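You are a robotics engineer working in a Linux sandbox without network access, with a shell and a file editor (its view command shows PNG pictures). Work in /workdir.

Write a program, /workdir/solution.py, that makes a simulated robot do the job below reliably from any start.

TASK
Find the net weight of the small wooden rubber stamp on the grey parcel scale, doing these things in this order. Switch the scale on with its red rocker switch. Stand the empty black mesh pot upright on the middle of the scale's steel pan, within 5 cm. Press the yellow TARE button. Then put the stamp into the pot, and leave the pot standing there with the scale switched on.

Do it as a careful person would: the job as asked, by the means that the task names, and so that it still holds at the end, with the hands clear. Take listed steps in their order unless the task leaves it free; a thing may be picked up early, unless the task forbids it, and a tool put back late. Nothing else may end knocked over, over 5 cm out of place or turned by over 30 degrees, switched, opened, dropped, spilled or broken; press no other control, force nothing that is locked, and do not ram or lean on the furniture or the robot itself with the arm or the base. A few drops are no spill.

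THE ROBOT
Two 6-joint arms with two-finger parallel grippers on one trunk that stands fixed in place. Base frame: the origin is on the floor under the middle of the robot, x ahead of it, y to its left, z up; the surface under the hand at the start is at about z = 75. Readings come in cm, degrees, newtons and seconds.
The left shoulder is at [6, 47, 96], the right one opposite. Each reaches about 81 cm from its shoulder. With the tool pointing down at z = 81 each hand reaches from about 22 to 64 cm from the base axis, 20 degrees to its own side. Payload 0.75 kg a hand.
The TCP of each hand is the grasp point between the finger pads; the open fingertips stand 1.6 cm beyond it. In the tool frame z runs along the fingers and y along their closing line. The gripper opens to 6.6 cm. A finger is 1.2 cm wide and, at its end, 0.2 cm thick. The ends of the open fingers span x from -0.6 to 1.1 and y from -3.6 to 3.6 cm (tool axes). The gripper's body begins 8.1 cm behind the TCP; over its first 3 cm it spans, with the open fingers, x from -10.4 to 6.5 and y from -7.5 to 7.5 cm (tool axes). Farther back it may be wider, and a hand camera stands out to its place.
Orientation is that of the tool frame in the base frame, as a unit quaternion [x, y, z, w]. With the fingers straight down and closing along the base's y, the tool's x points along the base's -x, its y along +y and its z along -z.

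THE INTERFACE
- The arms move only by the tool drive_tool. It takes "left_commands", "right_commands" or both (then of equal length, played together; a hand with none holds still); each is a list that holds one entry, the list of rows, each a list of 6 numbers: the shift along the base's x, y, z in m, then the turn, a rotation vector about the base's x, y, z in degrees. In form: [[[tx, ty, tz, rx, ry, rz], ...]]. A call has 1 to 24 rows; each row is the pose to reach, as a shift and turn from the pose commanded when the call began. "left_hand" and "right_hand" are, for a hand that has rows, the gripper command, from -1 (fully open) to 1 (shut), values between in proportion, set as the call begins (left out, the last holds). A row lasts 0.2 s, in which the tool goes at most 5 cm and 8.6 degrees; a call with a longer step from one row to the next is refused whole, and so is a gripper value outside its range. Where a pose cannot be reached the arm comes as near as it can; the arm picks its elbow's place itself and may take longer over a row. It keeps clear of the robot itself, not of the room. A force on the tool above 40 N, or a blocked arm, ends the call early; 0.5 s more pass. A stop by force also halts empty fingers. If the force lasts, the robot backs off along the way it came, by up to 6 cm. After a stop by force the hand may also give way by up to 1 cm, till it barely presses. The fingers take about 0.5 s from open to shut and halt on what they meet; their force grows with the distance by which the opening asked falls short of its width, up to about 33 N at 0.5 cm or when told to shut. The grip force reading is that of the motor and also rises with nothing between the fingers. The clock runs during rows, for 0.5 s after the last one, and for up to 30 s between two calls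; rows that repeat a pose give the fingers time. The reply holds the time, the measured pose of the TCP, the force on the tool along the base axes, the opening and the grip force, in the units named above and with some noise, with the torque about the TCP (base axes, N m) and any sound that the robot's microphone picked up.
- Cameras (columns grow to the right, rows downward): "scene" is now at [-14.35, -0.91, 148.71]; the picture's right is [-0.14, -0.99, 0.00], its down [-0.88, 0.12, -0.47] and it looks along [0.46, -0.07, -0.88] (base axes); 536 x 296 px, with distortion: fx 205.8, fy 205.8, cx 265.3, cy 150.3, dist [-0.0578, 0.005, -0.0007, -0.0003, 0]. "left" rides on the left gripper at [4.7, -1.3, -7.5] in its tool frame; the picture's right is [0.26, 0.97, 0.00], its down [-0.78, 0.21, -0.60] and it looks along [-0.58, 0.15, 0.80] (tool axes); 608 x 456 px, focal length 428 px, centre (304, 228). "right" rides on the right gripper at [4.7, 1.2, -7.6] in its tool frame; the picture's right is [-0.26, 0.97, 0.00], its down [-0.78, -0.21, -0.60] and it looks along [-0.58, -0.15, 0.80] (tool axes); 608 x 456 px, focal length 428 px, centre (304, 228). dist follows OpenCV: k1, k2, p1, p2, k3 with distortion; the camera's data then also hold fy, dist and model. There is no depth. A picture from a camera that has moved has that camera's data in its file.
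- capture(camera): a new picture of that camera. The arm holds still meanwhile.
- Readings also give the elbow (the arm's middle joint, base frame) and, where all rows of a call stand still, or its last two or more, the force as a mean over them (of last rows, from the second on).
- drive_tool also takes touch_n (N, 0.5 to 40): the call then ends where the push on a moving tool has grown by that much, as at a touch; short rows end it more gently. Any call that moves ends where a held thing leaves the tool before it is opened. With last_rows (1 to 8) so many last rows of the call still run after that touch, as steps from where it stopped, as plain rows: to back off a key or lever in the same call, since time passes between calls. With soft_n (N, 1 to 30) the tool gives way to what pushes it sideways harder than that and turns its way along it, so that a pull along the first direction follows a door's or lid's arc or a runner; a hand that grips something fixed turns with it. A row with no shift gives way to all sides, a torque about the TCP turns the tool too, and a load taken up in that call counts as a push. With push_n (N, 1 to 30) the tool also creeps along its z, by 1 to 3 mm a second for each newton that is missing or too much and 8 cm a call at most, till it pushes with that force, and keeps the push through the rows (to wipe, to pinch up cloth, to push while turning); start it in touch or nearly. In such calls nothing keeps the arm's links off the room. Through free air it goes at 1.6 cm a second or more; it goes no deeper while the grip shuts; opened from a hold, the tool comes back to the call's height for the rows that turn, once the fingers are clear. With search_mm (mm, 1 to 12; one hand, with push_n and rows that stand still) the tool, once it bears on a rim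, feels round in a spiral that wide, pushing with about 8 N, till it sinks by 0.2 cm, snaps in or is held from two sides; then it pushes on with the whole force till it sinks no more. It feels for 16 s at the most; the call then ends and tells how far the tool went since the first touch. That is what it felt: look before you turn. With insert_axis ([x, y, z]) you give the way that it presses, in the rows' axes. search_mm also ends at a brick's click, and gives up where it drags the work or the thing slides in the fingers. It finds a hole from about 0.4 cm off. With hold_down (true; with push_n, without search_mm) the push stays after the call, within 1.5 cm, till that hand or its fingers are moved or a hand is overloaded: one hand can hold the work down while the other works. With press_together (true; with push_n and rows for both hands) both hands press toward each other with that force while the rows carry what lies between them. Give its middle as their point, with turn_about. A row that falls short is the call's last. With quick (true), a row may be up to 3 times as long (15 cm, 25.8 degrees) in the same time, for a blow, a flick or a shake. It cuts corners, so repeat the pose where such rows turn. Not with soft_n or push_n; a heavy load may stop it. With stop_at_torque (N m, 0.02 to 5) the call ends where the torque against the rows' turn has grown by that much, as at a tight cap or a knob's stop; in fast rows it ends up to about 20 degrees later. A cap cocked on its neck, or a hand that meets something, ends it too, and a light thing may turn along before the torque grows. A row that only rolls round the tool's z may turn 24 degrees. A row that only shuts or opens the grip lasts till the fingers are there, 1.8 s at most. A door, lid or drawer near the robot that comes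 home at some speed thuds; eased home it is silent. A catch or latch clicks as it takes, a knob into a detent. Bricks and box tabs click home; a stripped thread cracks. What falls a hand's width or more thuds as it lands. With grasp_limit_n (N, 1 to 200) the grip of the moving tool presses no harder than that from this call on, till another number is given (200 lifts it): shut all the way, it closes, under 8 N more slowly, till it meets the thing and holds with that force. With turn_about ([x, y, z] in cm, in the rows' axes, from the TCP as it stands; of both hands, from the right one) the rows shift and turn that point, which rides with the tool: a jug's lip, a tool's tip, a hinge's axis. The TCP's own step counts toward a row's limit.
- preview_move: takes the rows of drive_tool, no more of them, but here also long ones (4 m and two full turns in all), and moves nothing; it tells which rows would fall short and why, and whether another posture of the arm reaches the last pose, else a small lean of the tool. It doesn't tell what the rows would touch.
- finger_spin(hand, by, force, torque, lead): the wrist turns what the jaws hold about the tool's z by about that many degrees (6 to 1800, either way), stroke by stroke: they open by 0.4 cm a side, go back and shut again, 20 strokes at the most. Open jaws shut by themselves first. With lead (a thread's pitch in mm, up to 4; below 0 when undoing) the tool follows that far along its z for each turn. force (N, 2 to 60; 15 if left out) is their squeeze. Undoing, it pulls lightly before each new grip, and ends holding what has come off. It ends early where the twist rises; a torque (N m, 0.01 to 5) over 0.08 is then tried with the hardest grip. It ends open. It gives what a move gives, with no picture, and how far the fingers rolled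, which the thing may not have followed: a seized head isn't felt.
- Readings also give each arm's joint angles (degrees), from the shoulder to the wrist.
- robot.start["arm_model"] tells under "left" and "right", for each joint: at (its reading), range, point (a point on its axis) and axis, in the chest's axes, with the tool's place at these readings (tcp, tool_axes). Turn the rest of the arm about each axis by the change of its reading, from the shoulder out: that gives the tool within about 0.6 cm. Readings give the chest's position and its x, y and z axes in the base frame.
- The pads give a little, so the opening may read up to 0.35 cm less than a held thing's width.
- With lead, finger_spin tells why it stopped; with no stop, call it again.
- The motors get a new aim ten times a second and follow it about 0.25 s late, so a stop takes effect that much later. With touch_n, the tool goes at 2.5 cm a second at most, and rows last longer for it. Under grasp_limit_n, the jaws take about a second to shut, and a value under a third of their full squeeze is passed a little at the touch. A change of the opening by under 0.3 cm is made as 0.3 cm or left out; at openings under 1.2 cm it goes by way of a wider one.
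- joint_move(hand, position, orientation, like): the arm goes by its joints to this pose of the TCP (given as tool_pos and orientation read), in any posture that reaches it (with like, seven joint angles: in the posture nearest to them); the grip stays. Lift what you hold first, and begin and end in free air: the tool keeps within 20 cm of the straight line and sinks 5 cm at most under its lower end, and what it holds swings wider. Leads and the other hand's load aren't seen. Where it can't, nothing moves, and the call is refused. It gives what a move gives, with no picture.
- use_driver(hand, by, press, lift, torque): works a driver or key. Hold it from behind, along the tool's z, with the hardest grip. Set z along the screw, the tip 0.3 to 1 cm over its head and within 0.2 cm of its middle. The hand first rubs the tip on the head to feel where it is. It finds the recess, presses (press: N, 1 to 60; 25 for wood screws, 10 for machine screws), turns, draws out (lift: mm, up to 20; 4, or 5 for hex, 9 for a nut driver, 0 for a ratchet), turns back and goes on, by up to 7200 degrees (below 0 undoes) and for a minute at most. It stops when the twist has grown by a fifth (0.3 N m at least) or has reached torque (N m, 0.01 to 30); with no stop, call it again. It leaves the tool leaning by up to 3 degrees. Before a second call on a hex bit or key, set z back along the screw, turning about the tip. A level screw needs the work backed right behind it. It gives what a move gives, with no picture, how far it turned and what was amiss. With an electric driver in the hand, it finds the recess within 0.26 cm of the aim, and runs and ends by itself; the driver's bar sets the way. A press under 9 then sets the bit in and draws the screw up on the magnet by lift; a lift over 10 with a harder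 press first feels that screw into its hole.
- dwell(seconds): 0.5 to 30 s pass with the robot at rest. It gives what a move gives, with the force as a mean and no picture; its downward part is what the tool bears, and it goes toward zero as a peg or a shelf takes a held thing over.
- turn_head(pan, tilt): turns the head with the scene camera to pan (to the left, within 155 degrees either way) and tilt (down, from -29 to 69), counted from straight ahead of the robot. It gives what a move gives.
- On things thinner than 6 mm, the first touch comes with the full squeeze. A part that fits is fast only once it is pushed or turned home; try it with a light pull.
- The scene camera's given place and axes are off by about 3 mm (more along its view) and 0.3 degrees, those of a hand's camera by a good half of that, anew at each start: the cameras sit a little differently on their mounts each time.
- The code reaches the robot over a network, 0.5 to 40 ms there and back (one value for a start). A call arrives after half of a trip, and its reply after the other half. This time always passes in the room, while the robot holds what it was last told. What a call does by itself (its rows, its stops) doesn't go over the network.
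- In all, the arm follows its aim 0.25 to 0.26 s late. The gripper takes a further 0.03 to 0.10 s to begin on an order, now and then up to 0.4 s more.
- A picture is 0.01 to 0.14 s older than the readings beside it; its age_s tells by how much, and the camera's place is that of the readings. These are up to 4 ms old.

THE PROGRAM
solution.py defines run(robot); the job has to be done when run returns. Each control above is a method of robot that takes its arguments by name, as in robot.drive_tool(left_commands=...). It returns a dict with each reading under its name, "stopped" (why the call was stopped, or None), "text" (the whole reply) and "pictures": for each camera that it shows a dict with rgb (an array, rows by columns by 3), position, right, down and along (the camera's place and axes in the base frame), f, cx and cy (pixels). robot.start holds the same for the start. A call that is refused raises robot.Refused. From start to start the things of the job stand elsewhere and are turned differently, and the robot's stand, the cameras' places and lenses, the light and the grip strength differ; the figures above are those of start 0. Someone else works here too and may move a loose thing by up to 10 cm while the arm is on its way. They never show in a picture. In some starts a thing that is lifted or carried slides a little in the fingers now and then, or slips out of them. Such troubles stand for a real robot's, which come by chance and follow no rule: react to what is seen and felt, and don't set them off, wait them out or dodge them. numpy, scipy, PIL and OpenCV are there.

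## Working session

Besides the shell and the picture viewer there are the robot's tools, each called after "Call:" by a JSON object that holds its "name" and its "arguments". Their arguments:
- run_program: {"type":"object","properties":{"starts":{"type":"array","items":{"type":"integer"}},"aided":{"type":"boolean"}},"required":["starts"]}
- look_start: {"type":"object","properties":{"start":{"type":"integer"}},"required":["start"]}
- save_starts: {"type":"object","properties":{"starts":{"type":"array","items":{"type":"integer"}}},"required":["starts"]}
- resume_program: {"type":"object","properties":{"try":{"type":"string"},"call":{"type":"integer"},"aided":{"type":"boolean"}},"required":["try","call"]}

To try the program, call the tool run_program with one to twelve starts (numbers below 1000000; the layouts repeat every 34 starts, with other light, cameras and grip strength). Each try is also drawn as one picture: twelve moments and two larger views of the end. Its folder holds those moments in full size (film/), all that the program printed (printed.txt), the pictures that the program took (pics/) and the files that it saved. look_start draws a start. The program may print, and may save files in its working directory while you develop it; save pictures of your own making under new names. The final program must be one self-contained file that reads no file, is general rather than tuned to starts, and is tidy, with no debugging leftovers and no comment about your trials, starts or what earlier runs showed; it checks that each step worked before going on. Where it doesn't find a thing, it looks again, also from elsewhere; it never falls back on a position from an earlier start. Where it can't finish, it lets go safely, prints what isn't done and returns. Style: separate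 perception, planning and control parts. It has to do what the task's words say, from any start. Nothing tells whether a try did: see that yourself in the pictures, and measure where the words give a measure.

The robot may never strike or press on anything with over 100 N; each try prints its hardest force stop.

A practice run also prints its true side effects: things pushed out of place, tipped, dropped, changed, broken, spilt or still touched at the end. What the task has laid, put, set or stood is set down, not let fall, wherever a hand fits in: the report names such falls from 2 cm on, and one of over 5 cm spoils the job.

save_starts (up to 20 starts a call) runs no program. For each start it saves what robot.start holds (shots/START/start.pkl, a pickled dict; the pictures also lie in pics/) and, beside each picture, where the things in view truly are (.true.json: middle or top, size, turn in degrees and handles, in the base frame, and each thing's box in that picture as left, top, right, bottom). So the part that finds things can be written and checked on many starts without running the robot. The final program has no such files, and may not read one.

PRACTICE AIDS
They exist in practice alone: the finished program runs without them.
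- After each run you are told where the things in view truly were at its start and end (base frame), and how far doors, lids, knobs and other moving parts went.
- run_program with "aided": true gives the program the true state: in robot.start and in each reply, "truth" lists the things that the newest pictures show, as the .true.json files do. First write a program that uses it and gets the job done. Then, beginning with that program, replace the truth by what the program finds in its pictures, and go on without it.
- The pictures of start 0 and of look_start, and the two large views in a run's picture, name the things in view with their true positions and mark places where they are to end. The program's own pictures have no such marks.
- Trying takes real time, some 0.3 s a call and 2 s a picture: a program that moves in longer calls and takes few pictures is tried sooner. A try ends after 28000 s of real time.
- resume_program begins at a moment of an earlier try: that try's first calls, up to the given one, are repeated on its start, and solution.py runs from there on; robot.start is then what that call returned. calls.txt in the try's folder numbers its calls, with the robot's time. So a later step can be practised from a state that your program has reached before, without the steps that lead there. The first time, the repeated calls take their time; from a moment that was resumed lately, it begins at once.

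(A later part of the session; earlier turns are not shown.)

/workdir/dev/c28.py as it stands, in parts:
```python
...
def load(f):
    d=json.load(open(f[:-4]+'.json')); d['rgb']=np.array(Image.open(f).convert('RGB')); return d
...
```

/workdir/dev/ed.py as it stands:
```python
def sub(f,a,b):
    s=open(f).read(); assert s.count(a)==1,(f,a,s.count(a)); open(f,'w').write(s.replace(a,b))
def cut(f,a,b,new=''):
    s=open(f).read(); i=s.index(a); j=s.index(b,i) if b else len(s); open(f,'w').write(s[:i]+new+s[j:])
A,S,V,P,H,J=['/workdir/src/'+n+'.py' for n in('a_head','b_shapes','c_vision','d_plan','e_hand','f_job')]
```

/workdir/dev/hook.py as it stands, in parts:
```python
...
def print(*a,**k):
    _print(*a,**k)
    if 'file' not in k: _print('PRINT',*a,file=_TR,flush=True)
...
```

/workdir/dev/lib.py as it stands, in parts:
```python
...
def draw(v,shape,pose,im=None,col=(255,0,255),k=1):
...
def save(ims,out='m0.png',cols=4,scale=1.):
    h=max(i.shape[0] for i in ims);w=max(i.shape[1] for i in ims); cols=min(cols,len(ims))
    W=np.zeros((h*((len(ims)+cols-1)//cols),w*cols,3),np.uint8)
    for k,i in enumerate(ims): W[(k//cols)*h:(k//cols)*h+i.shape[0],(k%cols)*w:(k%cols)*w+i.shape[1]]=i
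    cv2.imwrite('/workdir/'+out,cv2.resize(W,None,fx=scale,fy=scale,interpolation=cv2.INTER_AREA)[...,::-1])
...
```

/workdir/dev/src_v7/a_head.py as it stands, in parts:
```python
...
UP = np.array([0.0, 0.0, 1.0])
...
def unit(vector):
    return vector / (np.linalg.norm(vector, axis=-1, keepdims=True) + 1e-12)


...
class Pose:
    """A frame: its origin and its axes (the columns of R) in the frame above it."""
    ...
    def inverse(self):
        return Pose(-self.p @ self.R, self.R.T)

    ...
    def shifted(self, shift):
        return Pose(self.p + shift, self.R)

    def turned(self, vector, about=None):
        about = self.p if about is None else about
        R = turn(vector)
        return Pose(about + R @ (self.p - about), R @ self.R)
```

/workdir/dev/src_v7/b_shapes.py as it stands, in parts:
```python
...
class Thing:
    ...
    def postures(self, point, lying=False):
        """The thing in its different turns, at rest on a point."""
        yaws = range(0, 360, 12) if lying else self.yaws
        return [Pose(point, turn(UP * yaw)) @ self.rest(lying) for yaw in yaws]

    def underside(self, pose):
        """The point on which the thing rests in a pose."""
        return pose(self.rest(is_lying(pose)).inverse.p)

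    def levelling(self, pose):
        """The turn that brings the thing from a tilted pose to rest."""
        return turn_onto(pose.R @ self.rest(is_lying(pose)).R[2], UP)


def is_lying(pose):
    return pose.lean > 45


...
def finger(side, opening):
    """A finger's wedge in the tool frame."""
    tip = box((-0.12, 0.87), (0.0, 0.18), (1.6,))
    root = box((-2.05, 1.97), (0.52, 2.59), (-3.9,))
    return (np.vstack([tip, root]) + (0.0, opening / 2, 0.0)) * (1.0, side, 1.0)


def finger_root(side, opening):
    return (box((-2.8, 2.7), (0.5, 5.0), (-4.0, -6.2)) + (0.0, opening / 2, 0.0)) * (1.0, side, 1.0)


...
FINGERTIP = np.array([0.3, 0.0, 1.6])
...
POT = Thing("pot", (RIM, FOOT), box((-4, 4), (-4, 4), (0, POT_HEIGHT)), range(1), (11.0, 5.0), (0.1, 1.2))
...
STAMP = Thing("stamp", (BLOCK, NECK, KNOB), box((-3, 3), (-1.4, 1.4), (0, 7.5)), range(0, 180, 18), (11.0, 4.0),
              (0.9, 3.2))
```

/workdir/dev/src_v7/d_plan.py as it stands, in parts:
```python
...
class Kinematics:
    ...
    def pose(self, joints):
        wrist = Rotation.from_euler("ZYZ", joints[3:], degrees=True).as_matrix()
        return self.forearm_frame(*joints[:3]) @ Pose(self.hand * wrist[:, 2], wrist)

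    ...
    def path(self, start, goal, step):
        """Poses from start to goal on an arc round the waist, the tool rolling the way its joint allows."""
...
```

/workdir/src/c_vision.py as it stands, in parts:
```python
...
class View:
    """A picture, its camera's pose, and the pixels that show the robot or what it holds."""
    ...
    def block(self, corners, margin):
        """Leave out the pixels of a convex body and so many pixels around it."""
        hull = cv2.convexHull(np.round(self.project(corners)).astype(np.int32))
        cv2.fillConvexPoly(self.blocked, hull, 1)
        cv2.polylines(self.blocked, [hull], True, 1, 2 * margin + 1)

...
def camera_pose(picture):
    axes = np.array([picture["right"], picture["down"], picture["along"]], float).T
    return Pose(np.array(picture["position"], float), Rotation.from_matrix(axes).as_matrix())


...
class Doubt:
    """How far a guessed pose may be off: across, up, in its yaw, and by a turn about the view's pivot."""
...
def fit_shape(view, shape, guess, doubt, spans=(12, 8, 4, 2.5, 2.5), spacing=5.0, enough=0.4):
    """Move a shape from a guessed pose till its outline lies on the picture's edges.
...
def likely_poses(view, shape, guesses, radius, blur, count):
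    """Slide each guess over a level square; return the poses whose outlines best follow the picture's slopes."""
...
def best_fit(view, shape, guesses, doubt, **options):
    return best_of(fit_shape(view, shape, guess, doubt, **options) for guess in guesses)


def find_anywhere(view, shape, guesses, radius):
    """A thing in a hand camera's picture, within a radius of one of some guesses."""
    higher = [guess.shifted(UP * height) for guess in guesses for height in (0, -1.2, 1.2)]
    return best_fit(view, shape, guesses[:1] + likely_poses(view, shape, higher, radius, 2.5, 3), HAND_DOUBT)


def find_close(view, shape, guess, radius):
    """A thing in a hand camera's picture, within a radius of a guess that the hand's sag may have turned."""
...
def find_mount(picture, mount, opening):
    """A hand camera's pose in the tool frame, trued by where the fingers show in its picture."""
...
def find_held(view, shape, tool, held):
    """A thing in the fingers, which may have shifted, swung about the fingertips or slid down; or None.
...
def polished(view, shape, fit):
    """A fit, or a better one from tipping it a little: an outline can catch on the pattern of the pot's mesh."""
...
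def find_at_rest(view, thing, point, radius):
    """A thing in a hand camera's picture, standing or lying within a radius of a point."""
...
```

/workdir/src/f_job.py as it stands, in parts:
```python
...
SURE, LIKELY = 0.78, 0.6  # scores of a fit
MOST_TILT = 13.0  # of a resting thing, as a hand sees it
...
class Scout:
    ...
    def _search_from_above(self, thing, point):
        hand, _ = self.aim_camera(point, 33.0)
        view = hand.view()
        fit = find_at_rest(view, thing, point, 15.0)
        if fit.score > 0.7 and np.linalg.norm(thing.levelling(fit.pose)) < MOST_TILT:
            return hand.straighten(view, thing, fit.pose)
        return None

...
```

View /workdir/m0.png

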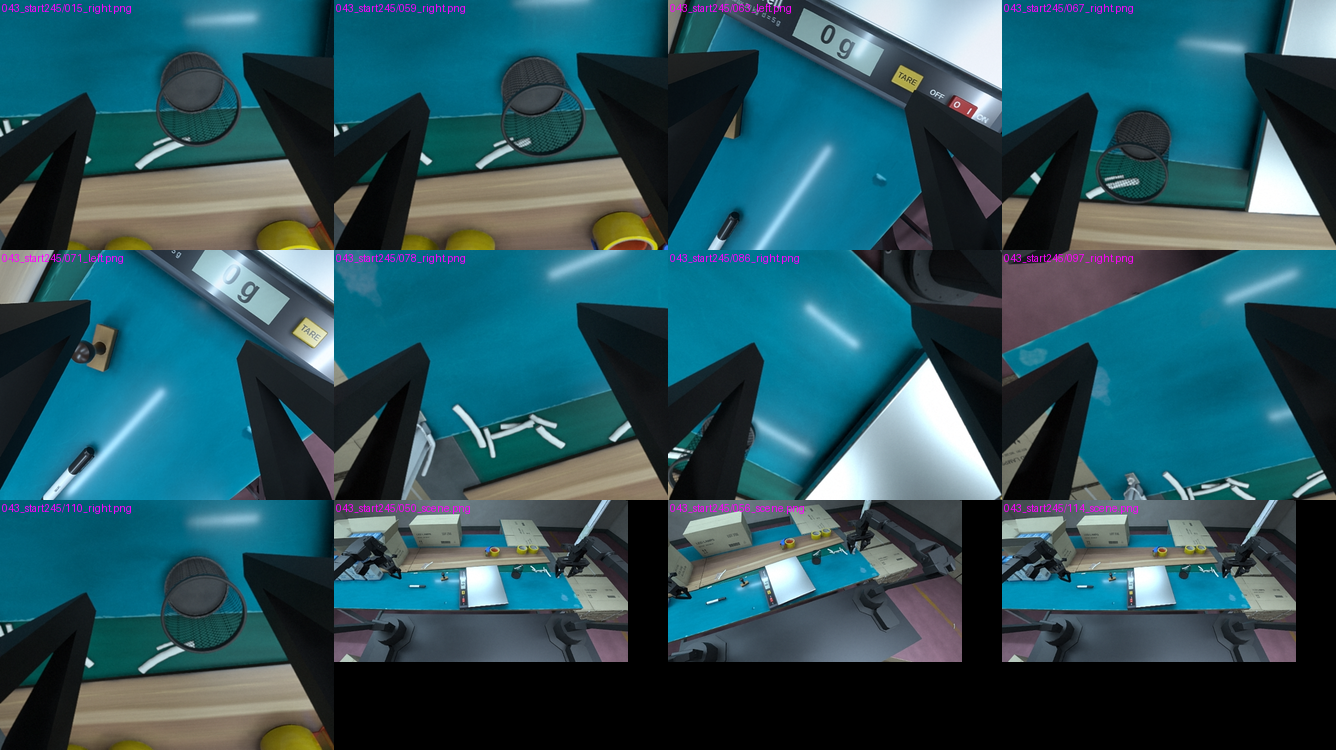

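View /workdir/m1.png

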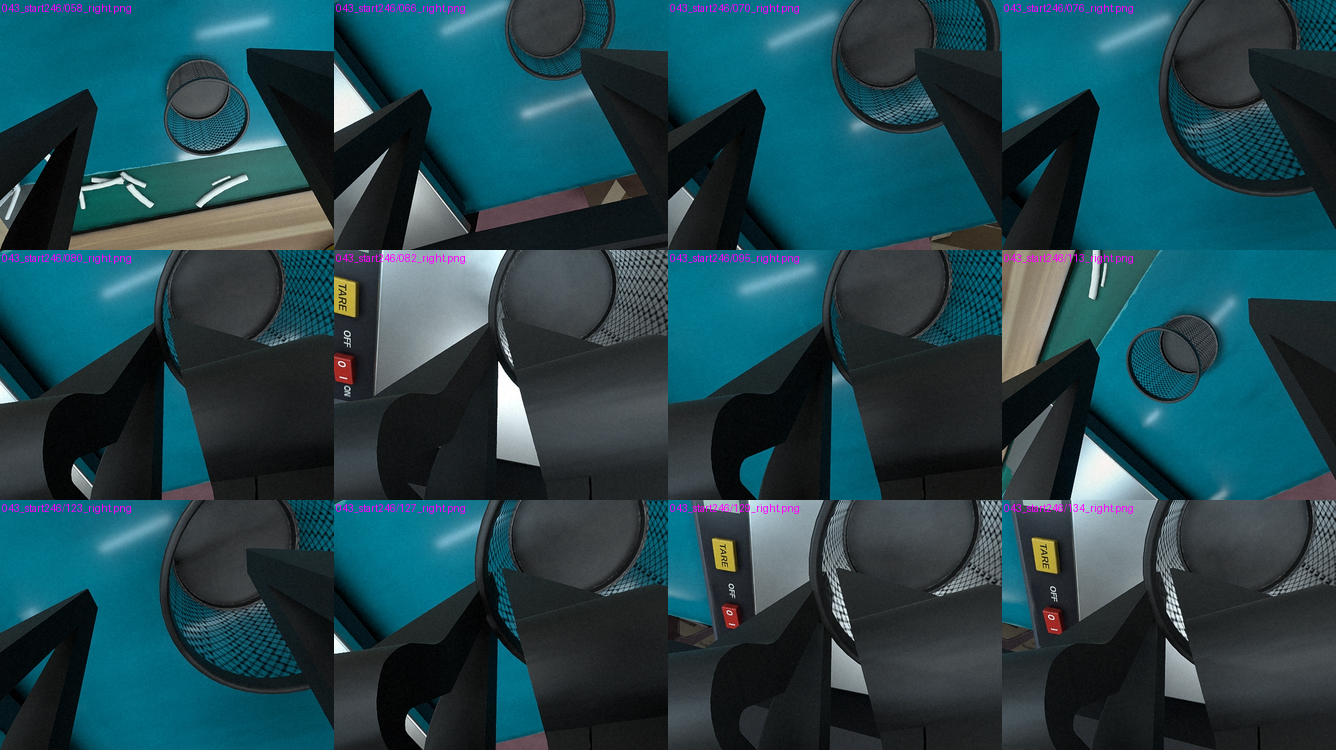

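```bash
cd /workdir && cat runs/043_start245/pics/059_right.json; echo; cat dev/util.py | head -40; cat > dev/c37.py <<'EOF'
from lib import *
import json
from PIL import Image
def pic(f):
    j=json.load(open(f[:-4]+'.json')); j=dict(j); j['rgb']=np.array(Image.open(f).convert('RGB'))
    return j
if __name__=='__main__':
    print({k:v for k,v in pic('/workdir/runs/043_start245/pics/059_right.png').items() if k!='rgb'})
EOF
cd dev && python3 c37.py; nproc
```

```text
{"position": [45.07, -34.59, 104.46], "right": [-0.0166, 0.9996, -0.0222], "down": [0.8499, 0.0258, 0.5263], "along": [0.5267, -0.01, -0.8499], "f": 428.2, "cx": 304.0, "cy": 228.0, "age_s": 0.037}
import pickle,numpy as np,cv2
from scipy.spatial.transform import Rotation as Rot
def shots(run):
    L=pickle.load(open(run+'/log.pkl','rb')); out=[]; last=None; T={}
    for t,o in L:
        if 'left_tool_pos' in o: last=o
        for q in o.get('truth') or []:
            if 'centre' in q or q['name']=='scale platter': T[q['name']]=q
        if t.startswith('capture'):
            for c,p in o['pictures'].items(): out.append(dict(tag=t.split(':')[1],cam=c,pic=p,read=last,truth=dict(T)))
    return out
def toolcam(s):
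    h=s['cam'];p=s['pic'];r=s['read']
    R=Rot.from_quat(r[h+'_orientation']).as_matrix(); t=np.array(r[h+'_tool_pos'])
    C=np.array([p['right'],p['down'],p['along']]).T
    return R.T@C, R.T@(p['position']-t)
{'position': [45.07, -34.59, 104.46], 'right': [-0.0166, 0.9996, -0.0222], 'down': [0.8499, 0.0258, 0.5263], 'along': [0.5267, -0.01, -0.8499], 'f': 428.2, 'cx': 304.0, 'cy': 228.0, 'age_s': 0.037}
2
```

```bash
cd /workdir && cat > dev/c37.py <<'EOF'
from lib import *
import json
from PIL import Image
def pic(f):
    j=json.load(open(f[:-4]+'.json')); j=dict(j); j['rgb']=np.array(Image.open(f).convert('RGB'))
    return j
MOUNT={'right':Pose(np.array([4.7,1.2,-7.6]),Rot.from_matrix(np.array([[-0.26,0.97,0],[-0.78,-0.21,-0.6],[-0.58,-0.15,0.8]]).T).as_matrix()),
       'left':Pose(np.array([4.7,-1.3,-7.5]),Rot.from_matrix(np.array([[0.26,0.97,0],[-0.78,0.21,-0.6],[-0.58,0.15,0.8]]).T).as_matrix())}
def handview(f,op=6.6):
    side='left' if 'left' in f else 'right'; p=pic(f)
    m=find_mount(pic(os.path.dirname(f)+'/000_%s.png'%side),MOUNT[side],6.6)
    tool=camera_pose(p)@MOUNT[side].inverse
    v=View(p,tool@m,tool.p)
    for s in(-1,1): v.block(tool(finger(s,op)),6); v.block(tool(finger_root(s,op)),10)
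    return v,tool
if __name__=='__main__':
    ims=[]
    for n,pt in(('015_right',(57,-31.5,75)),('059_right',(57,-31.5,75)),('067_right',(50,-25,75)),('110_right',(57,-31.5,75))):
        v,tool=handview('/workdir/runs/043_start245/pics/%s.png'%n); pt=np.array(pt,float)
        for lying in(False,True):
            f=find_anywhere(v,POT.shape,POT.postures(pt,lying),15.); g=polished(v,POT.shape,f)
            print(n,lying,'%.2f %.2f'%(f.score,g.score),g.pose.p,'lev %.1f'%np.linalg.norm(POT.levelling(g.pose)),{k:round(float(x),2) for k,x in g.support.items()})
            ims.append(draw(v,POT.shape,g.pose))
        f=find_close(v,POT.shape,Pose(np.array([57.2,-31.2,75.]),np.eye(3)),3.5); print('   close %.2f'%f.score,f.pose.p,'%.1f'%f.pose.lean,{k:round(float(x),2) for k,x in f.support.items()})
        ims.append(draw(v,POT.shape,f.pose))
    save(ims,'m0.png',3,.6)
EOF
cd dev && python3 c37.py
```

```text
015_right False 0.58 0.74 [ 56.82 -30.95  75.5 ] lev 0.5 {'rim': 0.76, 'foot': 0.71}
015_right True 0.44 0.47 [ 70.37 -24.71  78.61] lev 2.2 {'rim': 0.58, 'foot': 0.3}
   close 0.72 [ 57.13 -30.84  74.83] 0.6 {'rim': 0.67, 'foot': 0.79}
059_right False 0.67 0.68 [ 56.74 -30.86  75.22] lev 1.5 {'rim': 0.6, 'foot': 0.8}
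059_right True 0.46 0.46 [ 54.3  -33.74  78.19] lev 0.7 {'rim': 0.53, 'foot': 0.35}
   close 0.67 [ 56.75 -30.86  75.19] 1.4 {'rim': 0.59, 'foot': 0.77}
067_right False 0.65 0.65 [ 57.1  -30.12  75.5 ] lev 0.8 {'rim': 0.51, 'foot': 0.87}
067_right True 0.32 0.38 [ 63.1  -29.59  79.56] lev 2.6 {'rim': 0.42, 'foot': 0.33}
   close 0.65 [ 57.09 -30.11  75.51] 0.8 {'rim': 0.52, 'foot': 0.83}
110_right False 0.59 0.74 [ 56.72 -30.9   75.46] lev 0.5 {'rim': 0.72, 'foot': 0.77}
110_right True 0.44 0.44 [ 70.42 -24.31  78.11] lev 0.1 {'rim': 0.54, 'foot': 0.28}
   close 0.66 [ 57.06 -30.78  74.78] 0.6 {'rim': 0.6, 'foot': 0.75}
```

View /workdir/m0.png

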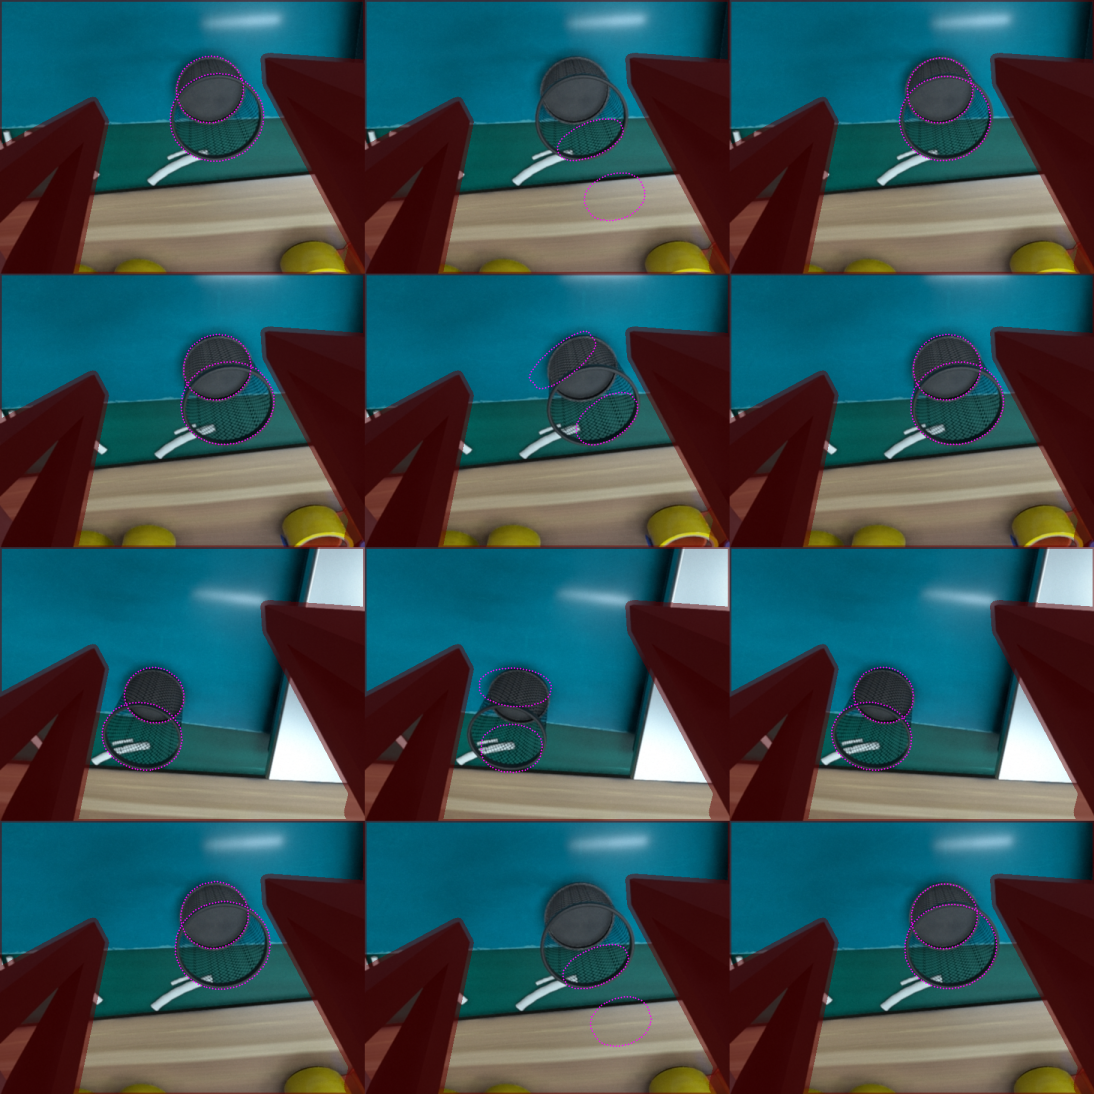

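```bash
cd /workdir/dev && cat > c38.py <<'EOF'
from c37 import *
import glob,random
from multiprocessing import Pool
def one(a):
    f,name=a
    thing={'pot':POT,'stamp':STAMP}[name]
    v,tool=handview(f)
    sight=tool.R@unit(np.array([-0.45,0,0.89]))
    pt=tool.p+sight*(75-tool.p[2])/sight[2]
    fit=find_at_rest(v,thing,pt,15.)
    return f,name,fit.score,np.linalg.norm(thing.levelling(fit.pose)),thing.underside(fit.pose),is_lying(fit.pose),fit.pose
jobs=[]
R='/workdir/runs/043_start245/pics/'
for n in '063_left 071_left 074_left 078_right 082_left 086_right 090_left 093_left 097_right 100_left 059_right 067_right'.split():
    jobs+=[(R+n+'.png','pot'),(R+n+'.png','stamp')]
for s in (241,242,243,246,247,248,249,252,255,256):
    for c in('left','right'): jobs+=[('/workdir/runs/043_start%d/pics/000_%s.png'%(s,c),t) for t in('pot','stamp')]
with Pool(2) as p: res=p.map(one,jobs)
ims=[]
for r in sorted(res,key=lambda r:(r[1],-r[2])):
    if r[2]>.5:
        print(r[0][14:],r[1],'%.2f lev %.1f'%(r[2],r[3]),r[4],r[5])
        if r[2]<.8:
            im=draw(handview(r[0])[0],{'pot':POT,'stamp':STAMP}[r[1]].shape,r[6]); cv2.putText(im,'%s %.2f'%(r[1],r[2]),(5,30),0,1,(255,255,0),2); ims.append(im)
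save(ims,'m0.png',5,.42)
EOF
time python3 c38.py
```

```text
043_start256/pics/000_right.png pot 0.89 lev 3.1 [ 50.4  -24.44  76.29] False
043_start247/pics/000_right.png pot 0.89 lev 3.4 [ 50.15 -29.14  76.39] False
043_start249/pics/000_right.png pot 0.87 lev 1.2 [ 49.81 -37.76  75.93] False
043_start243/pics/000_right.png pot 0.86 lev 0.7 [ 39.87 -35.07  75.8 ] False
043_start252/pics/000_right.png pot 0.79 lev 1.5 [ 42.08 -28.38  75.11] False
043_start255/pics/000_right.png pot 0.79 lev 0.5 [ 44.08 -27.58  75.63] False
043_start246/pics/000_right.png pot 0.76 lev 2.1 [ 45.8  -42.43  75.97] False
043_start245/pics/067_right.png pot 0.66 lev 0.8 [ 57.1  -30.12  75.5 ] False
043_start245/pics/059_right.png pot 0.66 lev 1.5 [ 56.74 -30.86  75.22] False
043_start247/pics/000_left.png stamp 0.98 lev 2.3 [32.82 31.53 75.59] False
043_start245/pics/071_left.png stamp 0.91 lev 2.1 [53.19 29.96 75.35] False
043_start248/pics/000_left.png stamp 0.91 lev 0.8 [48.73 28.76 75.3 ] False
real	2m55.053s
user	5m13.831s
sys	0m3.892s
```

View /workdir/m0.png

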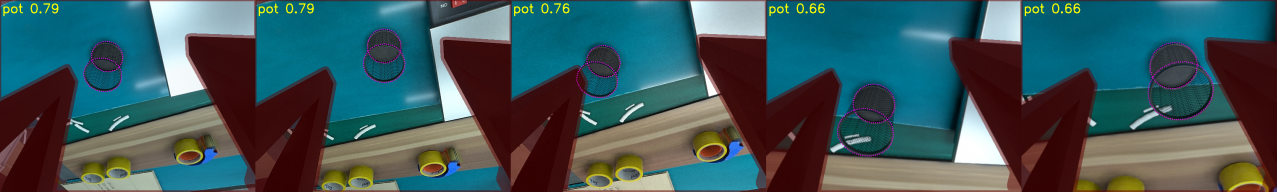

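```bash
cd /workdir && python3 - <<'EOF'
import sys; sys.path.insert(0,'/workdir/dev')
from ed import *
sub(J,"if fit.score > 0.7 and np.linalg.norm(thing.levelling(fit.pose)) < MOST_TILT:","if fit.score > LIKELY and np.linalg.norm(thing.levelling(fit.pose)) < MOST_TILT:")
EOF
cat > solution.py <<'EOF'
def run(robot):
    s=robot.start
    print(s.get("stopped"), s["right_tool_pos"], s["right_orientation"], s["right_wrist_force"], s["right_opening"], s["right_joint angles"])
    print([l for l in s["text"].splitlines() if "heard" in l or "stop" in l or "reach" in l])
    o=robot.capture(camera="scene")
    print([(t["name"],t.get("centre"),t.get("tilt"),t.get("foot_top_z")) for t in o["truth"] if t["name"]=="pen pot"])
EOF
cp solution.py dev/peek.py; for n in 076 080 082 095 123 127 129 134; do cat runs/043_start246/pics/${n}_right.json | cut -c1-200; echo; done
```

```text
{"position": [48.8, -39.49, 92.27], "right": [-0.3293, -0.9441, -0.0178], "down": [-0.8607, 0.2925, 0.4167], "along": [-0.3882, 0.1525, -0.9088], "f": 428.2, "cx": 304.0, "cy": 228.0, "age_s": 0.109}

{"position": [48.93, -39.56, 100.08], "right": [-0.3366, -0.9414, -0.0188], "down": [-0.8569, 0.2979, 0.4207], "along": [-0.3905, 0.1577, -0.907], "f": 428.2, "cx": 304.0, "cy": 228.0, "age_s": 0.094}

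{"position": [38.75, -2.0, 99.7], "right": [0.3789, -0.9237, 0.0575], "down": [-0.8448, -0.3198, 0.4291], "along": [-0.3779, -0.2112, -0.9014], "f": 428.2, "cx": 304.0, "cy": 228.0, "age_s": 0.104}

{"position": [48.12, -38.53, 94.1], "right": [-0.236, -0.969, 0.0727], "down": [-0.8794, 0.2449, 0.4083], "along": [-0.4135, 0.0324, -0.91], "f": 428.2, "cx": 304.0, "cy": 228.0, "age_s": 0.123}

{"position": [49.02, -39.72, 92.46], "right": [-0.3428, -0.9391, -0.0247], "down": [-0.8571, 0.3019, 0.4173], "along": [-0.3845, 0.1642, -0.9084], "f": 428.2, "cx": 304.0, "cy": 228.0, "age_s": 0.096}

{"position": [49.05, -39.83, 99.93], "right": [-0.3477, -0.9374, -0.0208], "down": [-0.8516, 0.3064, 0.4255], "along": [-0.3924, 0.1656, -0.9048], "f": 428.2, "cx": 304.0, "cy": 228.0, "age_s": 0.125}

{"position": [39.82, -3.85, 100.0], "right": [0.235, -0.9643, -0.1227], "down": [-0.8385, -0.2649, 0.4763], "along": [-0.4917, -0.0091, -0.8707], "f": 428.2, "cx": 304.0, "cy": 228.0, "age_s": 0.117}

{"position": [39.56, -3.4, 98.81], "right": [0.2513, -0.9633, -0.0937], "down": [-0.8393, -0.2651, 0.4746], "along": [-0.4821, -0.0407, -0.8752], "f": 428.2, "cx": 304.0, "cy": 228.0, "age_s": 0.114}
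```

Call:
{"name": "resume_program", "arguments": {"try": "043_start246", "call": 68, "aided": true}}

```text
start 246: the program ran to its end; ended at 154 s after 1 calls; force stops 0; side effects: pen pot is still touched; picture: runs/044_start246/film.png
truly, at the start (base frame, cm): scale switch middle [25.5, 7.7, 79.5], turned to -8.0 degrees (shut -8.0, open 8.0); pen pot middle [45.3, -42.1, 79.9], turned 73.0 degrees; scale platter top [39.5, -7.7, 80.8], turned -175.0 degrees; tare button middle [32.0, 8.2, 79.5], slid to -0.0 (shut 0.0, open 0.3); rubber stamp middle [40.4, 25.9, 78.7], turned -143.0 degrees; pen pot top [45.3, -42.1, 75.4], turned 73.0 degrees; parcel scale middle [39.2, -4.7, 77.9], turned -175.0 degrees; sleeve snippet middle [55.8, 23.6, 75.1], turned -90.0 degrees
truly, at the end (base frame, cm): scale switch middle [25.5, 7.7, 79.5], turned to 8.0 degrees (shut -8.0, open 8.0); pen pot middle [37.2, -7.6, 87.5], turned 120.0 degrees; scale platter top [39.5, -7.7, 80.8], turned -175.0 degrees; tare button middle [32.0, 8.2, 79.5], slid to -0.0 (shut 0.0, open 0.3); rubber stamp middle [40.4, 25.9, 78.7], turned -143.0 degrees; pen pot top [37.2, -8.0, 83.1], turned 120.0 degrees; parcel scale middle [39.2, -4.7, 77.9], turned -175.0 degrees; marker pen middle [40.0, 45.0, 75.9], turned -90.0 degrees; sleeve snippet middle [55.8, 23.6, 75.1], turned -90.0 degrees
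truly, parts that move: scale switch turns from -8 (shut) to 8 (open) degrees: -8 at the start, -8 to 8 on the way, 8 at the end; tare button slides from 0 (shut) to 3 (open) mm: -0 at the start, -0 to -0 on the way, -0 at the end; tape hub turns from 0 (shut) to 360 (open) degrees: 0 at the start, 0 to 0 on the way, 0 at the end; pressure roller turns from 0 (shut) to 360 (open) degrees: 0 at the start, 0 to 0 on the way, 0 at the end
None [35.01, -4.34, 92.74] [0.943, 0.322, 0.081, 0.036] [-1.2, -1.9, -6.3] 0.38 [59.3, 31.0, 0.0, 70.9, -9.5, 73.7, -156.1]
[]
[('pen pot', [37.2, -7.6, 87.5], 5, [82.2, 92.9]), ('pen pot', None, None, None)]
```

```bash
cd /workdir && cat > solution.py <<'EOF'
def run(robot):
    s=robot.start
    print([l for l in s["text"].splitlines() if not l.startswith(("left","chest","head"))][:12])
EOF
```

```text
(no output)
```

Call:
{"name": "resume_program", "arguments": {"try": "043_start246", "call": 68}}

```text
start 246: the program ran to its end; ended at 154 s after 0 calls; force stops 0; side effects: pen pot is still touched; picture: runs/045_start246/film.png
truly, at the start (base frame, cm): scale switch middle [25.5, 7.7, 79.5], turned to -8.0 degrees (shut -8.0, open 8.0); pen pot middle [45.3, -42.1, 79.9], turned 73.0 degrees; scale platter top [39.5, -7.7, 80.8], turned -175.0 degrees; tare button middle [32.0, 8.2, 79.5], slid to -0.0 (shut 0.0, open 0.3); rubber stamp middle [40.4, 25.9, 78.7], turned -143.0 degrees; pen pot top [45.3, -42.1, 75.4], turned 73.0 degrees; parcel scale middle [39.2, -4.7, 77.9], turned -175.0 degrees; sleeve snippet middle [55.8, 23.6, 75.1], turned -90.0 degrees
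truly, at the end (base frame, cm): scale switch middle [25.5, 7.7, 79.5], turned to 8.0 degrees (shut -8.0, open 8.0); pen pot middle [37.2, -7.6, 87.5], turned 120.0 degrees; scale platter top [39.5, -7.7, 80.8], turned -175.0 degrees; tare button middle [32.0, 8.2, 79.5], slid to -0.0 (shut 0.0, open 0.3); rubber stamp middle [40.4, 25.9, 78.7], turned -143.0 degrees; pen pot top [37.2, -8.0, 83.1], turned 120.0 degrees; parcel scale middle [39.2, -4.7, 77.9], turned -175.0 degrees; marker pen middle [40.0, 45.0, 75.9], turned -90.0 degrees
truly, parts that move: scale switch turns from -8 (shut) to 8 (open) degrees: -8 at the start, -8 to 8 on the way, 8 at the end; tare button slides from 0 (shut) to 3 (open) mm: -0 at the start, -0 to -0 on the way, -0 at the end
['time: 153.6', 'right_tool_pos: [35.01, -4.34, 92.74]', 'right_orientation: [0.943, 0.322, 0.081, 0.036]', 'right_wrist_force: [-1.2, -1.9, -6.3]', 'right_mean force: [-3.96, -6.0, -7.79]', 'right_wrist_torque: [-0.05, -0.03, 0.01]', 'right_opening: 0.38', 'right_grasp_force: 32.6', 'right_joint angles: [59.3, 31.0, 0.0, 70.9, -9.5, 73.7, -156.1]', 'right_elbow: [16.51, -29.29, 118.6]', "right joints allow a turn about the tool's z of: [330.0, -20.0]"]
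```

Call:
{"name": "resume_program", "arguments": {"try": "043_start246", "call": 76}}

```text
start 246: the program ran to its end; ended at 167 s after 0 calls; force stops 0; side effects: pen pot is still touched; picture: runs/046_start246/film.png
truly, at the start (base frame, cm): scale switch middle [25.5, 7.7, 79.5], turned to -8.0 degrees (shut -8.0, open 8.0); pen pot middle [45.3, -42.1, 79.9], turned 73.0 degrees; scale platter top [39.5, -7.7, 80.8], turned -175.0 degrees; tare button middle [32.0, 8.2, 79.5], slid to -0.0 (shut 0.0, open 0.3); rubber stamp middle [40.4, 25.9, 78.7], turned -143.0 degrees; pen pot top [45.3, -42.1, 75.4], turned 73.0 degrees; parcel scale middle [39.2, -4.7, 77.9], turned -175.0 degrees; sleeve snippet middle [55.8, 23.6, 75.1], turned -90.0 degrees
truly, at the end (base frame, cm): scale switch middle [25.5, 7.7, 79.5], turned to 8.0 degrees (shut -8.0, open 8.0); pen pot middle [45.3, -42.4, 80.3], turned 75.0 degrees; scale platter top [39.5, -7.7, 80.8], turned -175.0 degrees; tare button middle [32.0, 8.2, 79.5], slid to -0.0 (shut 0.0, open 0.3); rubber stamp middle [40.4, 25.9, 78.7], turned -143.0 degrees; pen pot top [45.1, -42.8, 75.8], turned 75.0 degrees; sleeve offcut middle [58.2, -59.8, 75.0], turned -89.0 degrees; sleeve offcut middle [55.5, -66.0, 75.1], turned -90.0 degrees; marker pen middle [40.0, 45.0, 75.9], turned -90.0 degrees; parcel scale middle [39.2, -4.7, 77.9], turned -175.0 degrees; used tape roll middle [82.0, -20.0, 78.3], turned -90.0 degrees; tape hub middle [82.0, -20.0, 77.6], turned to 0.0 degrees (shut 0.0, open 360.0); pressure roller middle [78.7, -12.2, 78.3], turned to 0.0 degrees (shut 0.0, open 360.0); new tape roll middle [86.5, -49.0, 77.7], turned -90.0 degrees; tape dispenser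 middle [82.2, -17.3, 78.3], turned -90.0 degrees
truly, parts that move: scale switch turns from -8 (shut) to 8 (open) degrees: -8 at the start, -8 to 8 on the way, 8 at the end; tare button slides from 0 (shut) to 3 (open) mm: -0 at the start, -0 to -0 on the way, -0 at the end; tape hub turns from 0 (shut) to 360 (open) degrees: 0 at the start, 0 to 0 on the way, 0 at the end; pressure roller turns from 0 (shut) to 360 (open) degrees: 0 at the start, 0 to 0 on the way, 0 at the end
['time: 167.0', 'right_tool_pos: [45.66, -38.19, 85.43]', 'right_orientation: [0.992, -0.019, 0.106, 0.059]', 'right_wrist_force: [-8.5, -1.8, 12.6]', 'right_mean force: [-5.89, -0.79, 13.72]', 'right_wrist_torque: [-0.18, -0.33, 0.06]', 'right_opening: 0.34', 'right_grasp_force: 32.6', 'right_joint angles: [17.6, 15.2, 0.0, 113.0, -15.1, 43.3, -149.9]', 'right_elbow: [19.01, -42.89, 123.4]', "right joints allow a turn about the tool's z of: [320.0, -20.0]"]
```

Call:
{"name": "resume_program", "arguments": {"try": "043_start246", "call": 69}}

```text
start 246: the program ran to its end; ended at 155 s after 0 calls; force stops 0; side effects: pen pot is still touched; picture: runs/047_start246/film.png
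truly, at the start (base frame, cm): scale switch middle [25.5, 7.7, 79.5], turned to -8.0 degrees (shut -8.0, open 8.0); pen pot middle [45.3, -42.1, 79.9], turned 73.0 degrees; scale platter top [39.5, -7.7, 80.8], turned -175.0 degrees; tare button middle [32.0, 8.2, 79.5], slid to -0.0 (shut 0.0, open 0.3); rubber stamp middle [40.4, 25.9, 78.7], turned -143.0 degrees; pen pot top [45.3, -42.1, 75.4], turned 73.0 degrees; parcel scale middle [39.2, -4.7, 77.9], turned -175.0 degrees; sleeve snippet middle [55.8, 23.6, 75.1], turned -90.0 degrees
truly, at the end (base frame, cm): scale switch middle [25.5, 7.7, 79.5], turned to 8.0 degrees (shut -8.0, open 8.0); pen pot middle [37.9, -6.8, 89.4], turned 120.0 degrees; scale platter top [39.5, -7.7, 80.8], turned -175.0 degrees; tare button middle [32.0, 8.2, 79.5], slid to -0.0 (shut 0.0, open 0.3); rubber stamp middle [40.4, 25.9, 78.7], turned -143.0 degrees; pen pot top [38.1, -7.1, 84.9], turned 120.0 degrees; parcel scale middle [39.2, -4.7, 77.9], turned -175.0 degrees; marker pen middle [40.0, 45.0, 75.9], turned -90.0 degrees
truly, parts that move: scale switch turns from -8 (shut) to 8 (open) degrees: -8 at the start, -8 to 8 on the way, 8 at the end; tare button slides from 0 (shut) to 3 (open) mm: -0 at the start, -0 to -0 on the way, -0 at the end
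['time: 154.9', 'right_tool_pos: [35.49, -3.79, 94.64]', 'right_orientation: [0.941, 0.32, 0.104, 0.023]', 'right_wrist_force: [-0.1, -0.7, -8.0]', 'right_mean force: [-0.28, -0.93, -8.48]', 'right_wrist_torque: [-0.32, 0.2, -0.11]', 'right_opening: 0.38', 'right_grasp_force: 32.6', 'right_joint angles: [59.4, 29.7, 0.0, 69.7, -10.2, 73.3, -155.9]', 'right_elbow: [16.21, -29.69, 119.1]', "right joints allow a turn about the tool's z of: [330.0, -20.0]"]
```

Call:
{"name": "resume_program", "arguments": {"try": "043_start246", "call": 67}}

```text
start 246: the program ran to its end; ended at 152 s after 0 calls; force stops 0; side effects: pen pot is still touched; picture: runs/048_start246/film.png
truly, at the start (base frame, cm): scale switch middle [25.5, 7.7, 79.5], turned to -8.0 degrees (shut -8.0, open 8.0); pen pot middle [45.3, -42.1, 79.9], turned 73.0 degrees; scale platter top [39.5, -7.7, 80.8], turned -175.0 degrees; tare button middle [32.0, 8.2, 79.5], slid to -0.0 (shut 0.0, open 0.3); rubber stamp middle [40.4, 25.9, 78.7], turned -143.0 degrees; pen pot top [45.3, -42.1, 75.4], turned 73.0 degrees; parcel scale middle [39.2, -4.7, 77.9], turned -175.0 degrees; sleeve snippet middle [55.8, 23.6, 75.1], turned -90.0 degrees
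truly, at the end (base frame, cm): scale switch middle [25.5, 7.7, 79.5], turned to 8.0 degrees (shut -8.0, open 8.0); pen pot middle [38.0, -6.7, 86.0], turned 120.0 degrees; scale platter top [39.5, -7.7, 80.8], turned -175.0 degrees; tare button middle [32.0, 8.2, 79.5], slid to -0.0 (shut 0.0, open 0.3); rubber stamp middle [40.4, 25.9, 78.7], turned -143.0 degrees; pen pot top [38.2, -6.9, 81.5], turned 120.0 degrees; parcel scale middle [39.2, -4.7, 77.9], turned -175.0 degrees; marker pen middle [40.0, 45.0, 75.9], turned -90.0 degrees; sleeve snippet middle [55.8, 23.6, 75.1], turned -90.0 degrees
truly, parts that move: scale switch turns from -8 (shut) to 8 (open) degrees: -8 at the start, -8 to 8 on the way, 8 at the end; tare button slides from 0 (shut) to 3 (open) mm: -0 at the start, -0 to -0 on the way, -0 at the end; tape hub turns from 0 (shut) to 360 (open) degrees: 0 at the start, 0 to 0 on the way, 0 at the end; pressure roller turns from 0 (shut) to 360 (open) degrees: 0 at the start, 0 to 0 on the way, 0 at the end
['time: 152.2', 'right_tool_pos: [35.54, -3.74, 91.17]', 'right_orientation: [0.941, 0.32, 0.109, 0.019]', 'right_wrist_force: [1.7, 2.8, 20.0]', 'right_mean force: [1.56, 2.95, 19.49]', 'right_wrist_torque: [-0.22, 0.17, -0.08]', 'right_opening: 0.38', 'right_grasp_force: 32.6', 'right_joint angles: [59.4, 31.0, 0.0, 74.5, -10.7, 66.7, -154.7]', 'right_elbow: [16.51, -29.29, 118.7]', "right joints allow a turn about the tool's z of: [330.0, -20.0]"]
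```

```bash
cd /workdir/dev && cat > c39.py <<'EOF'
from c37 import *
R='/workdir/runs/043_start246/pics/'
ims=[]
for first,rest in(('076',('080','082','095')),('123',('127','129','134'))):
    v,tool=handview(R+first+'_right.png')
    f=find_close(v,POT.shape,Pose(np.array([45.3,-42.1,75.]),np.eye(3)),2.0)
    print(first,'%.2f'%f.score,f.pose.p,'%.1f'%f.pose.lean,'tool',tool.p)
    held=tool.inverse@f.pose; print('  held',held.p)
    for n in rest:
        v,tool=handview(R+n+'_right.png',0.38)
        expected, closing, pivot = tool @ held, tool.R[:, 1], tool(FINGERTIP / 2)
        doubt = Doubt(0.3, 0.3, 3.0, 4.0)
        known = fit_shape(v, POT.shape, expected, doubt, enough=0.07)
        guesses = [expected.turned(swing * closing + lean * np.cross(closing, UP), pivot).shifted(-drop * UP)
                   for swing, lean, drop in product(range(-14,15,7), (0, -5, 5), (0.0, 0.8))]
        new = best_fit(v, POT.shape, likely_poses(v, POT.shape, guesses, 1.0, 3.5, 6), doubt, enough=0.07)
        for t,g in(('known',known),('new',new)):
            print('  ',n,t,'%.2f ev %.2f'%(g.score,g.evidence),(tool.inverse@g.pose).p,'lean %.1f'%g.pose.lean,'foot below tool %.2f'%(tool.p[2]-g.pose.p[2]),{k:(round(float(g.support[k]),2),round(float(g.visible[k]),2)) for k in g.support})
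        ims.append(draw(v,POT.shape,new.pose,draw(v,POT.shape,known.pose),(255,255,0)))
        r=find_held(v,POT.shape,tool,held)
        if r: held=tool.inverse@r.pose
        print('     ->',held.p, r is not None)
save(ims,'m0.png',3,.75)
EOF
python3 c39.py
```

```text
076 0.93 [ 45.58 -42.43  75.33] 1.9 tool [ 45.86 -38.34  83.82]
  held [-1.75  3.8   8.45]
   080 known 0.63 ev 0.29 [-1.45  3.82  8.54] lean 1.1 foot below tool 8.53 {'rim': (0.54, 0.08), 'foot': (0.75, 0.33)}
   080 new 0.88 ev 0.31 [-1.13  3.09  8.48] lean 2.7 foot below tool 8.43 {'rim': (1.0, 0.07), 'foot': (0.7, 0.34)}
     -> [-1.13  3.09  8.48] True
   082 known 0.86 ev 0.33 [-1.18  3.03  8.39] lean 2.1 foot below tool 8.11 {'rim': (0.96, 0.08), 'foot': (0.72, 0.36)}
   082 new 0.91 ev 0.36 [-1.18  3.03  8.39] lean 2.1 foot below tool 8.11 {'rim': (1.0, 0.08), 'foot': (0.79, 0.36)}
     -> [-1.18  3.03  8.39] True
   095 known 0.83 ev 0.29 [-1.15  3.06  8.5 ] lean 2.4 foot below tool 8.11 {'rim': (1.0, 0.08), 'foot': (0.6, 0.36)}
   095 new 0.88 ev 0.35 [-1.07  3.23  9.15] lean 3.9 foot below tool 8.72 {'rim': (0.96, 0.08), 'foot': (0.76, 0.35)}
     -> [-1.15  3.06  8.5 ] True
123 0.93 [ 45.73 -42.64  75.34] 2.0 tool [ 46.11 -38.47  84.02]
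  held [-1.82  3.94  8.6 ]
   127 known 0.69 ev 0.33 [-0.88  4.5   8.27] lean 6.7 foot below tool 8.15 {'rim': (0.52, 0.08), 'foot': (0.94, 0.31)}
   127 new 1.00 ev 0.39 [-0.89  4.53  8.38] lean 8.1 foot below tool 8.26 {'rim': (1.0, 0.08), 'foot': (1.0, 0.31)}
     -> [-0.89  4.53  8.38] True
   129 known 0.99 ev 0.37 [-0.72  4.35  8.01] lean 1.0 foot below tool 8.36 {'rim': (1.0, 0.07), 'foot': (0.98, 0.3)}
   129 new 1.00 ev 0.37 [-0.72  4.35  8.  ] lean 1.1 foot below tool 8.35 {'rim': (1.0, 0.07), 'foot': (1.0, 0.3)}
     -> [-0.72  4.35  8.01] True
   134 known 1.00 ev 0.38 [-0.72  4.34  7.98] lean 1.9 foot below tool 8.22 {'rim': (1.0, 0.07), 'foot': (1.0, 0.3)}
   134 new 1.00 ev 0.38 [-0.72  4.34  7.98] lean 1.9 foot below tool 8.22 {'rim': (1.0, 0.07), 'foot': (1.0, 0.3)}
     -> [-0.72  4.34  7.98] True
```

View /workdir/m0.png

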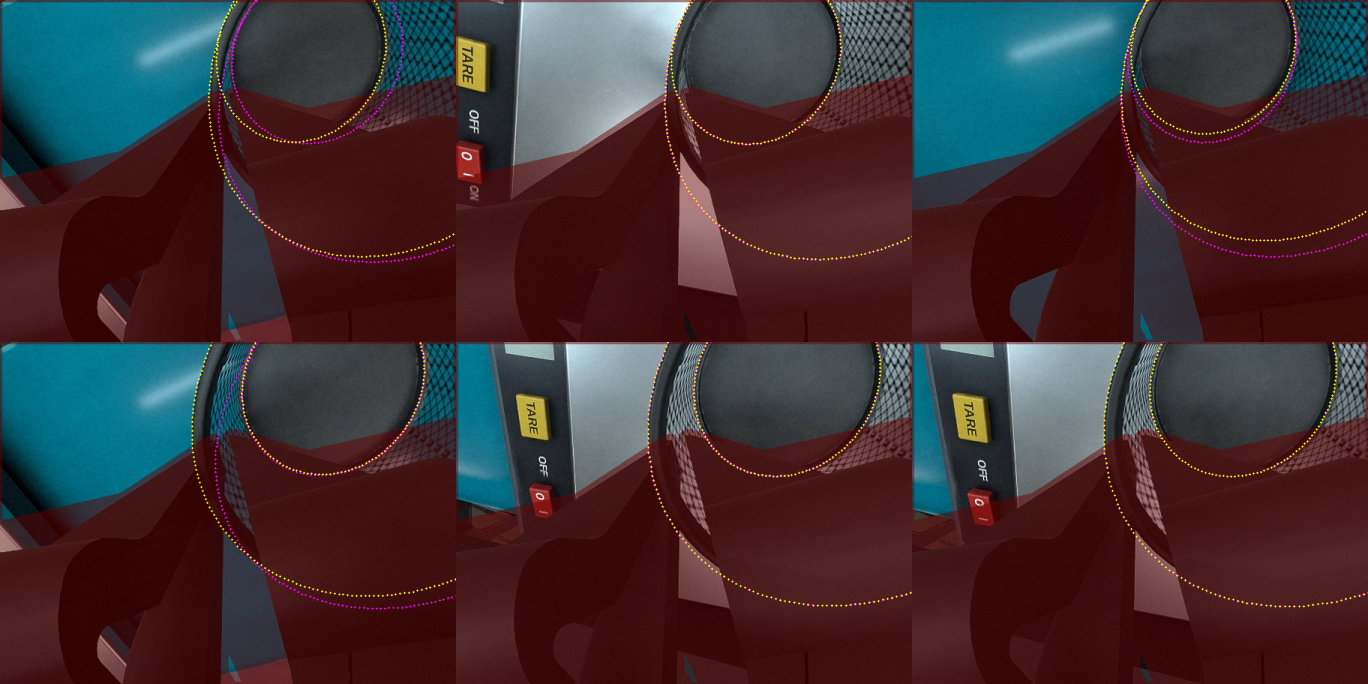

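```bash
cd /workdir/dev && cat > c40.py <<'EOF'
from c37 import *
import glob,re
from multiprocessing import Pool
def fh(view, shape, tool, held, drops, count):
    expected, closing, pivot = tool @ held, tool.R[:, 1], tool(FINGERTIP / 2)
    doubt = Doubt(0.3, 0.3, 3.0, 4.0)
    known = fit_shape(view, shape, expected, doubt, enough=0.07)
    for swings in (range(-14, 15, 7), range(-49, 50, 7)):
        guesses = [expected.turned(swing * closing + lean * np.cross(closing, UP), pivot).shifted(-drop * UP)
                   for swing, lean, drop in product(swings, (0, -5, 5), drops)]
        new = best_fit(view, shape, likely_poses(view, shape, guesses, 1.0, 3.5, count), doubt, enough=0.07)
        fit = new if new.score > known.score + 0.1 and new.evidence > known.evidence else known
        if fit.score > 0.65 and min(fit.support.values()) > 0.35:
            return fit
    return None
if __name__=='__main__':
    R='/workdir/runs/043_start246/pics/'
    for drops in((0,.8),(0,.8,1.6),(0,1,2)):
        v,tool=handview(R+'076_right.png')
        held=tool.inverse@find_close(v,POT.shape,Pose(np.array([45.3,-42.1,75.]),np.eye(3)),2.0).pose
        for n in('080','082','095'):
            v,tool=handview(R+n+'_right.png',0.38)
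            g=fh(v,POT.shape,tool,held,drops,6)
            held=tool.inverse@g.pose
            print(drops,n,'%.2f ev %.2f'%(g.score,g.evidence),held.p,'lean %.1f'%g.pose.lean,'foot below tool %.2f'%(tool.p[2]-g.pose.p[2]))
EOF
python3 c40.py
```

```text
(0, 0.8) 080 0.88 ev 0.31 [-1.13  3.09  8.48] lean 2.7 foot below tool 8.43
(0, 0.8) 082 0.86 ev 0.33 [-1.18  3.03  8.39] lean 2.1 foot below tool 8.11
(0, 0.8) 095 0.83 ev 0.29 [-1.15  3.06  8.5 ] lean 2.4 foot below tool 8.11
(0, 0.8, 1.6) 080 1.00 ev 0.48 [-1.9   3.75 10.26] lean 2.9 foot below tool 10.31
(0, 0.8, 1.6) 082 0.98 ev 0.47 [-1.91  3.73 10.28] lean 7.1 foot below tool 10.01
(0, 0.8, 1.6) 095 0.97 ev 0.45 [-1.51  3.68 10.38] lean 7.3 foot below tool 9.94
(0, 1, 2) 080 1.00 ev 0.47 [-1.9   3.76 10.3 ] lean 3.0 foot below tool 10.34
(0, 1, 2) 082 0.98 ev 0.47 [-1.91  3.73 10.29] lean 7.2 foot below tool 10.02
(0, 1, 2) 095 0.97 ev 0.45 [-1.51  3.68 10.38] lean 7.2 foot below tool 9.94
```

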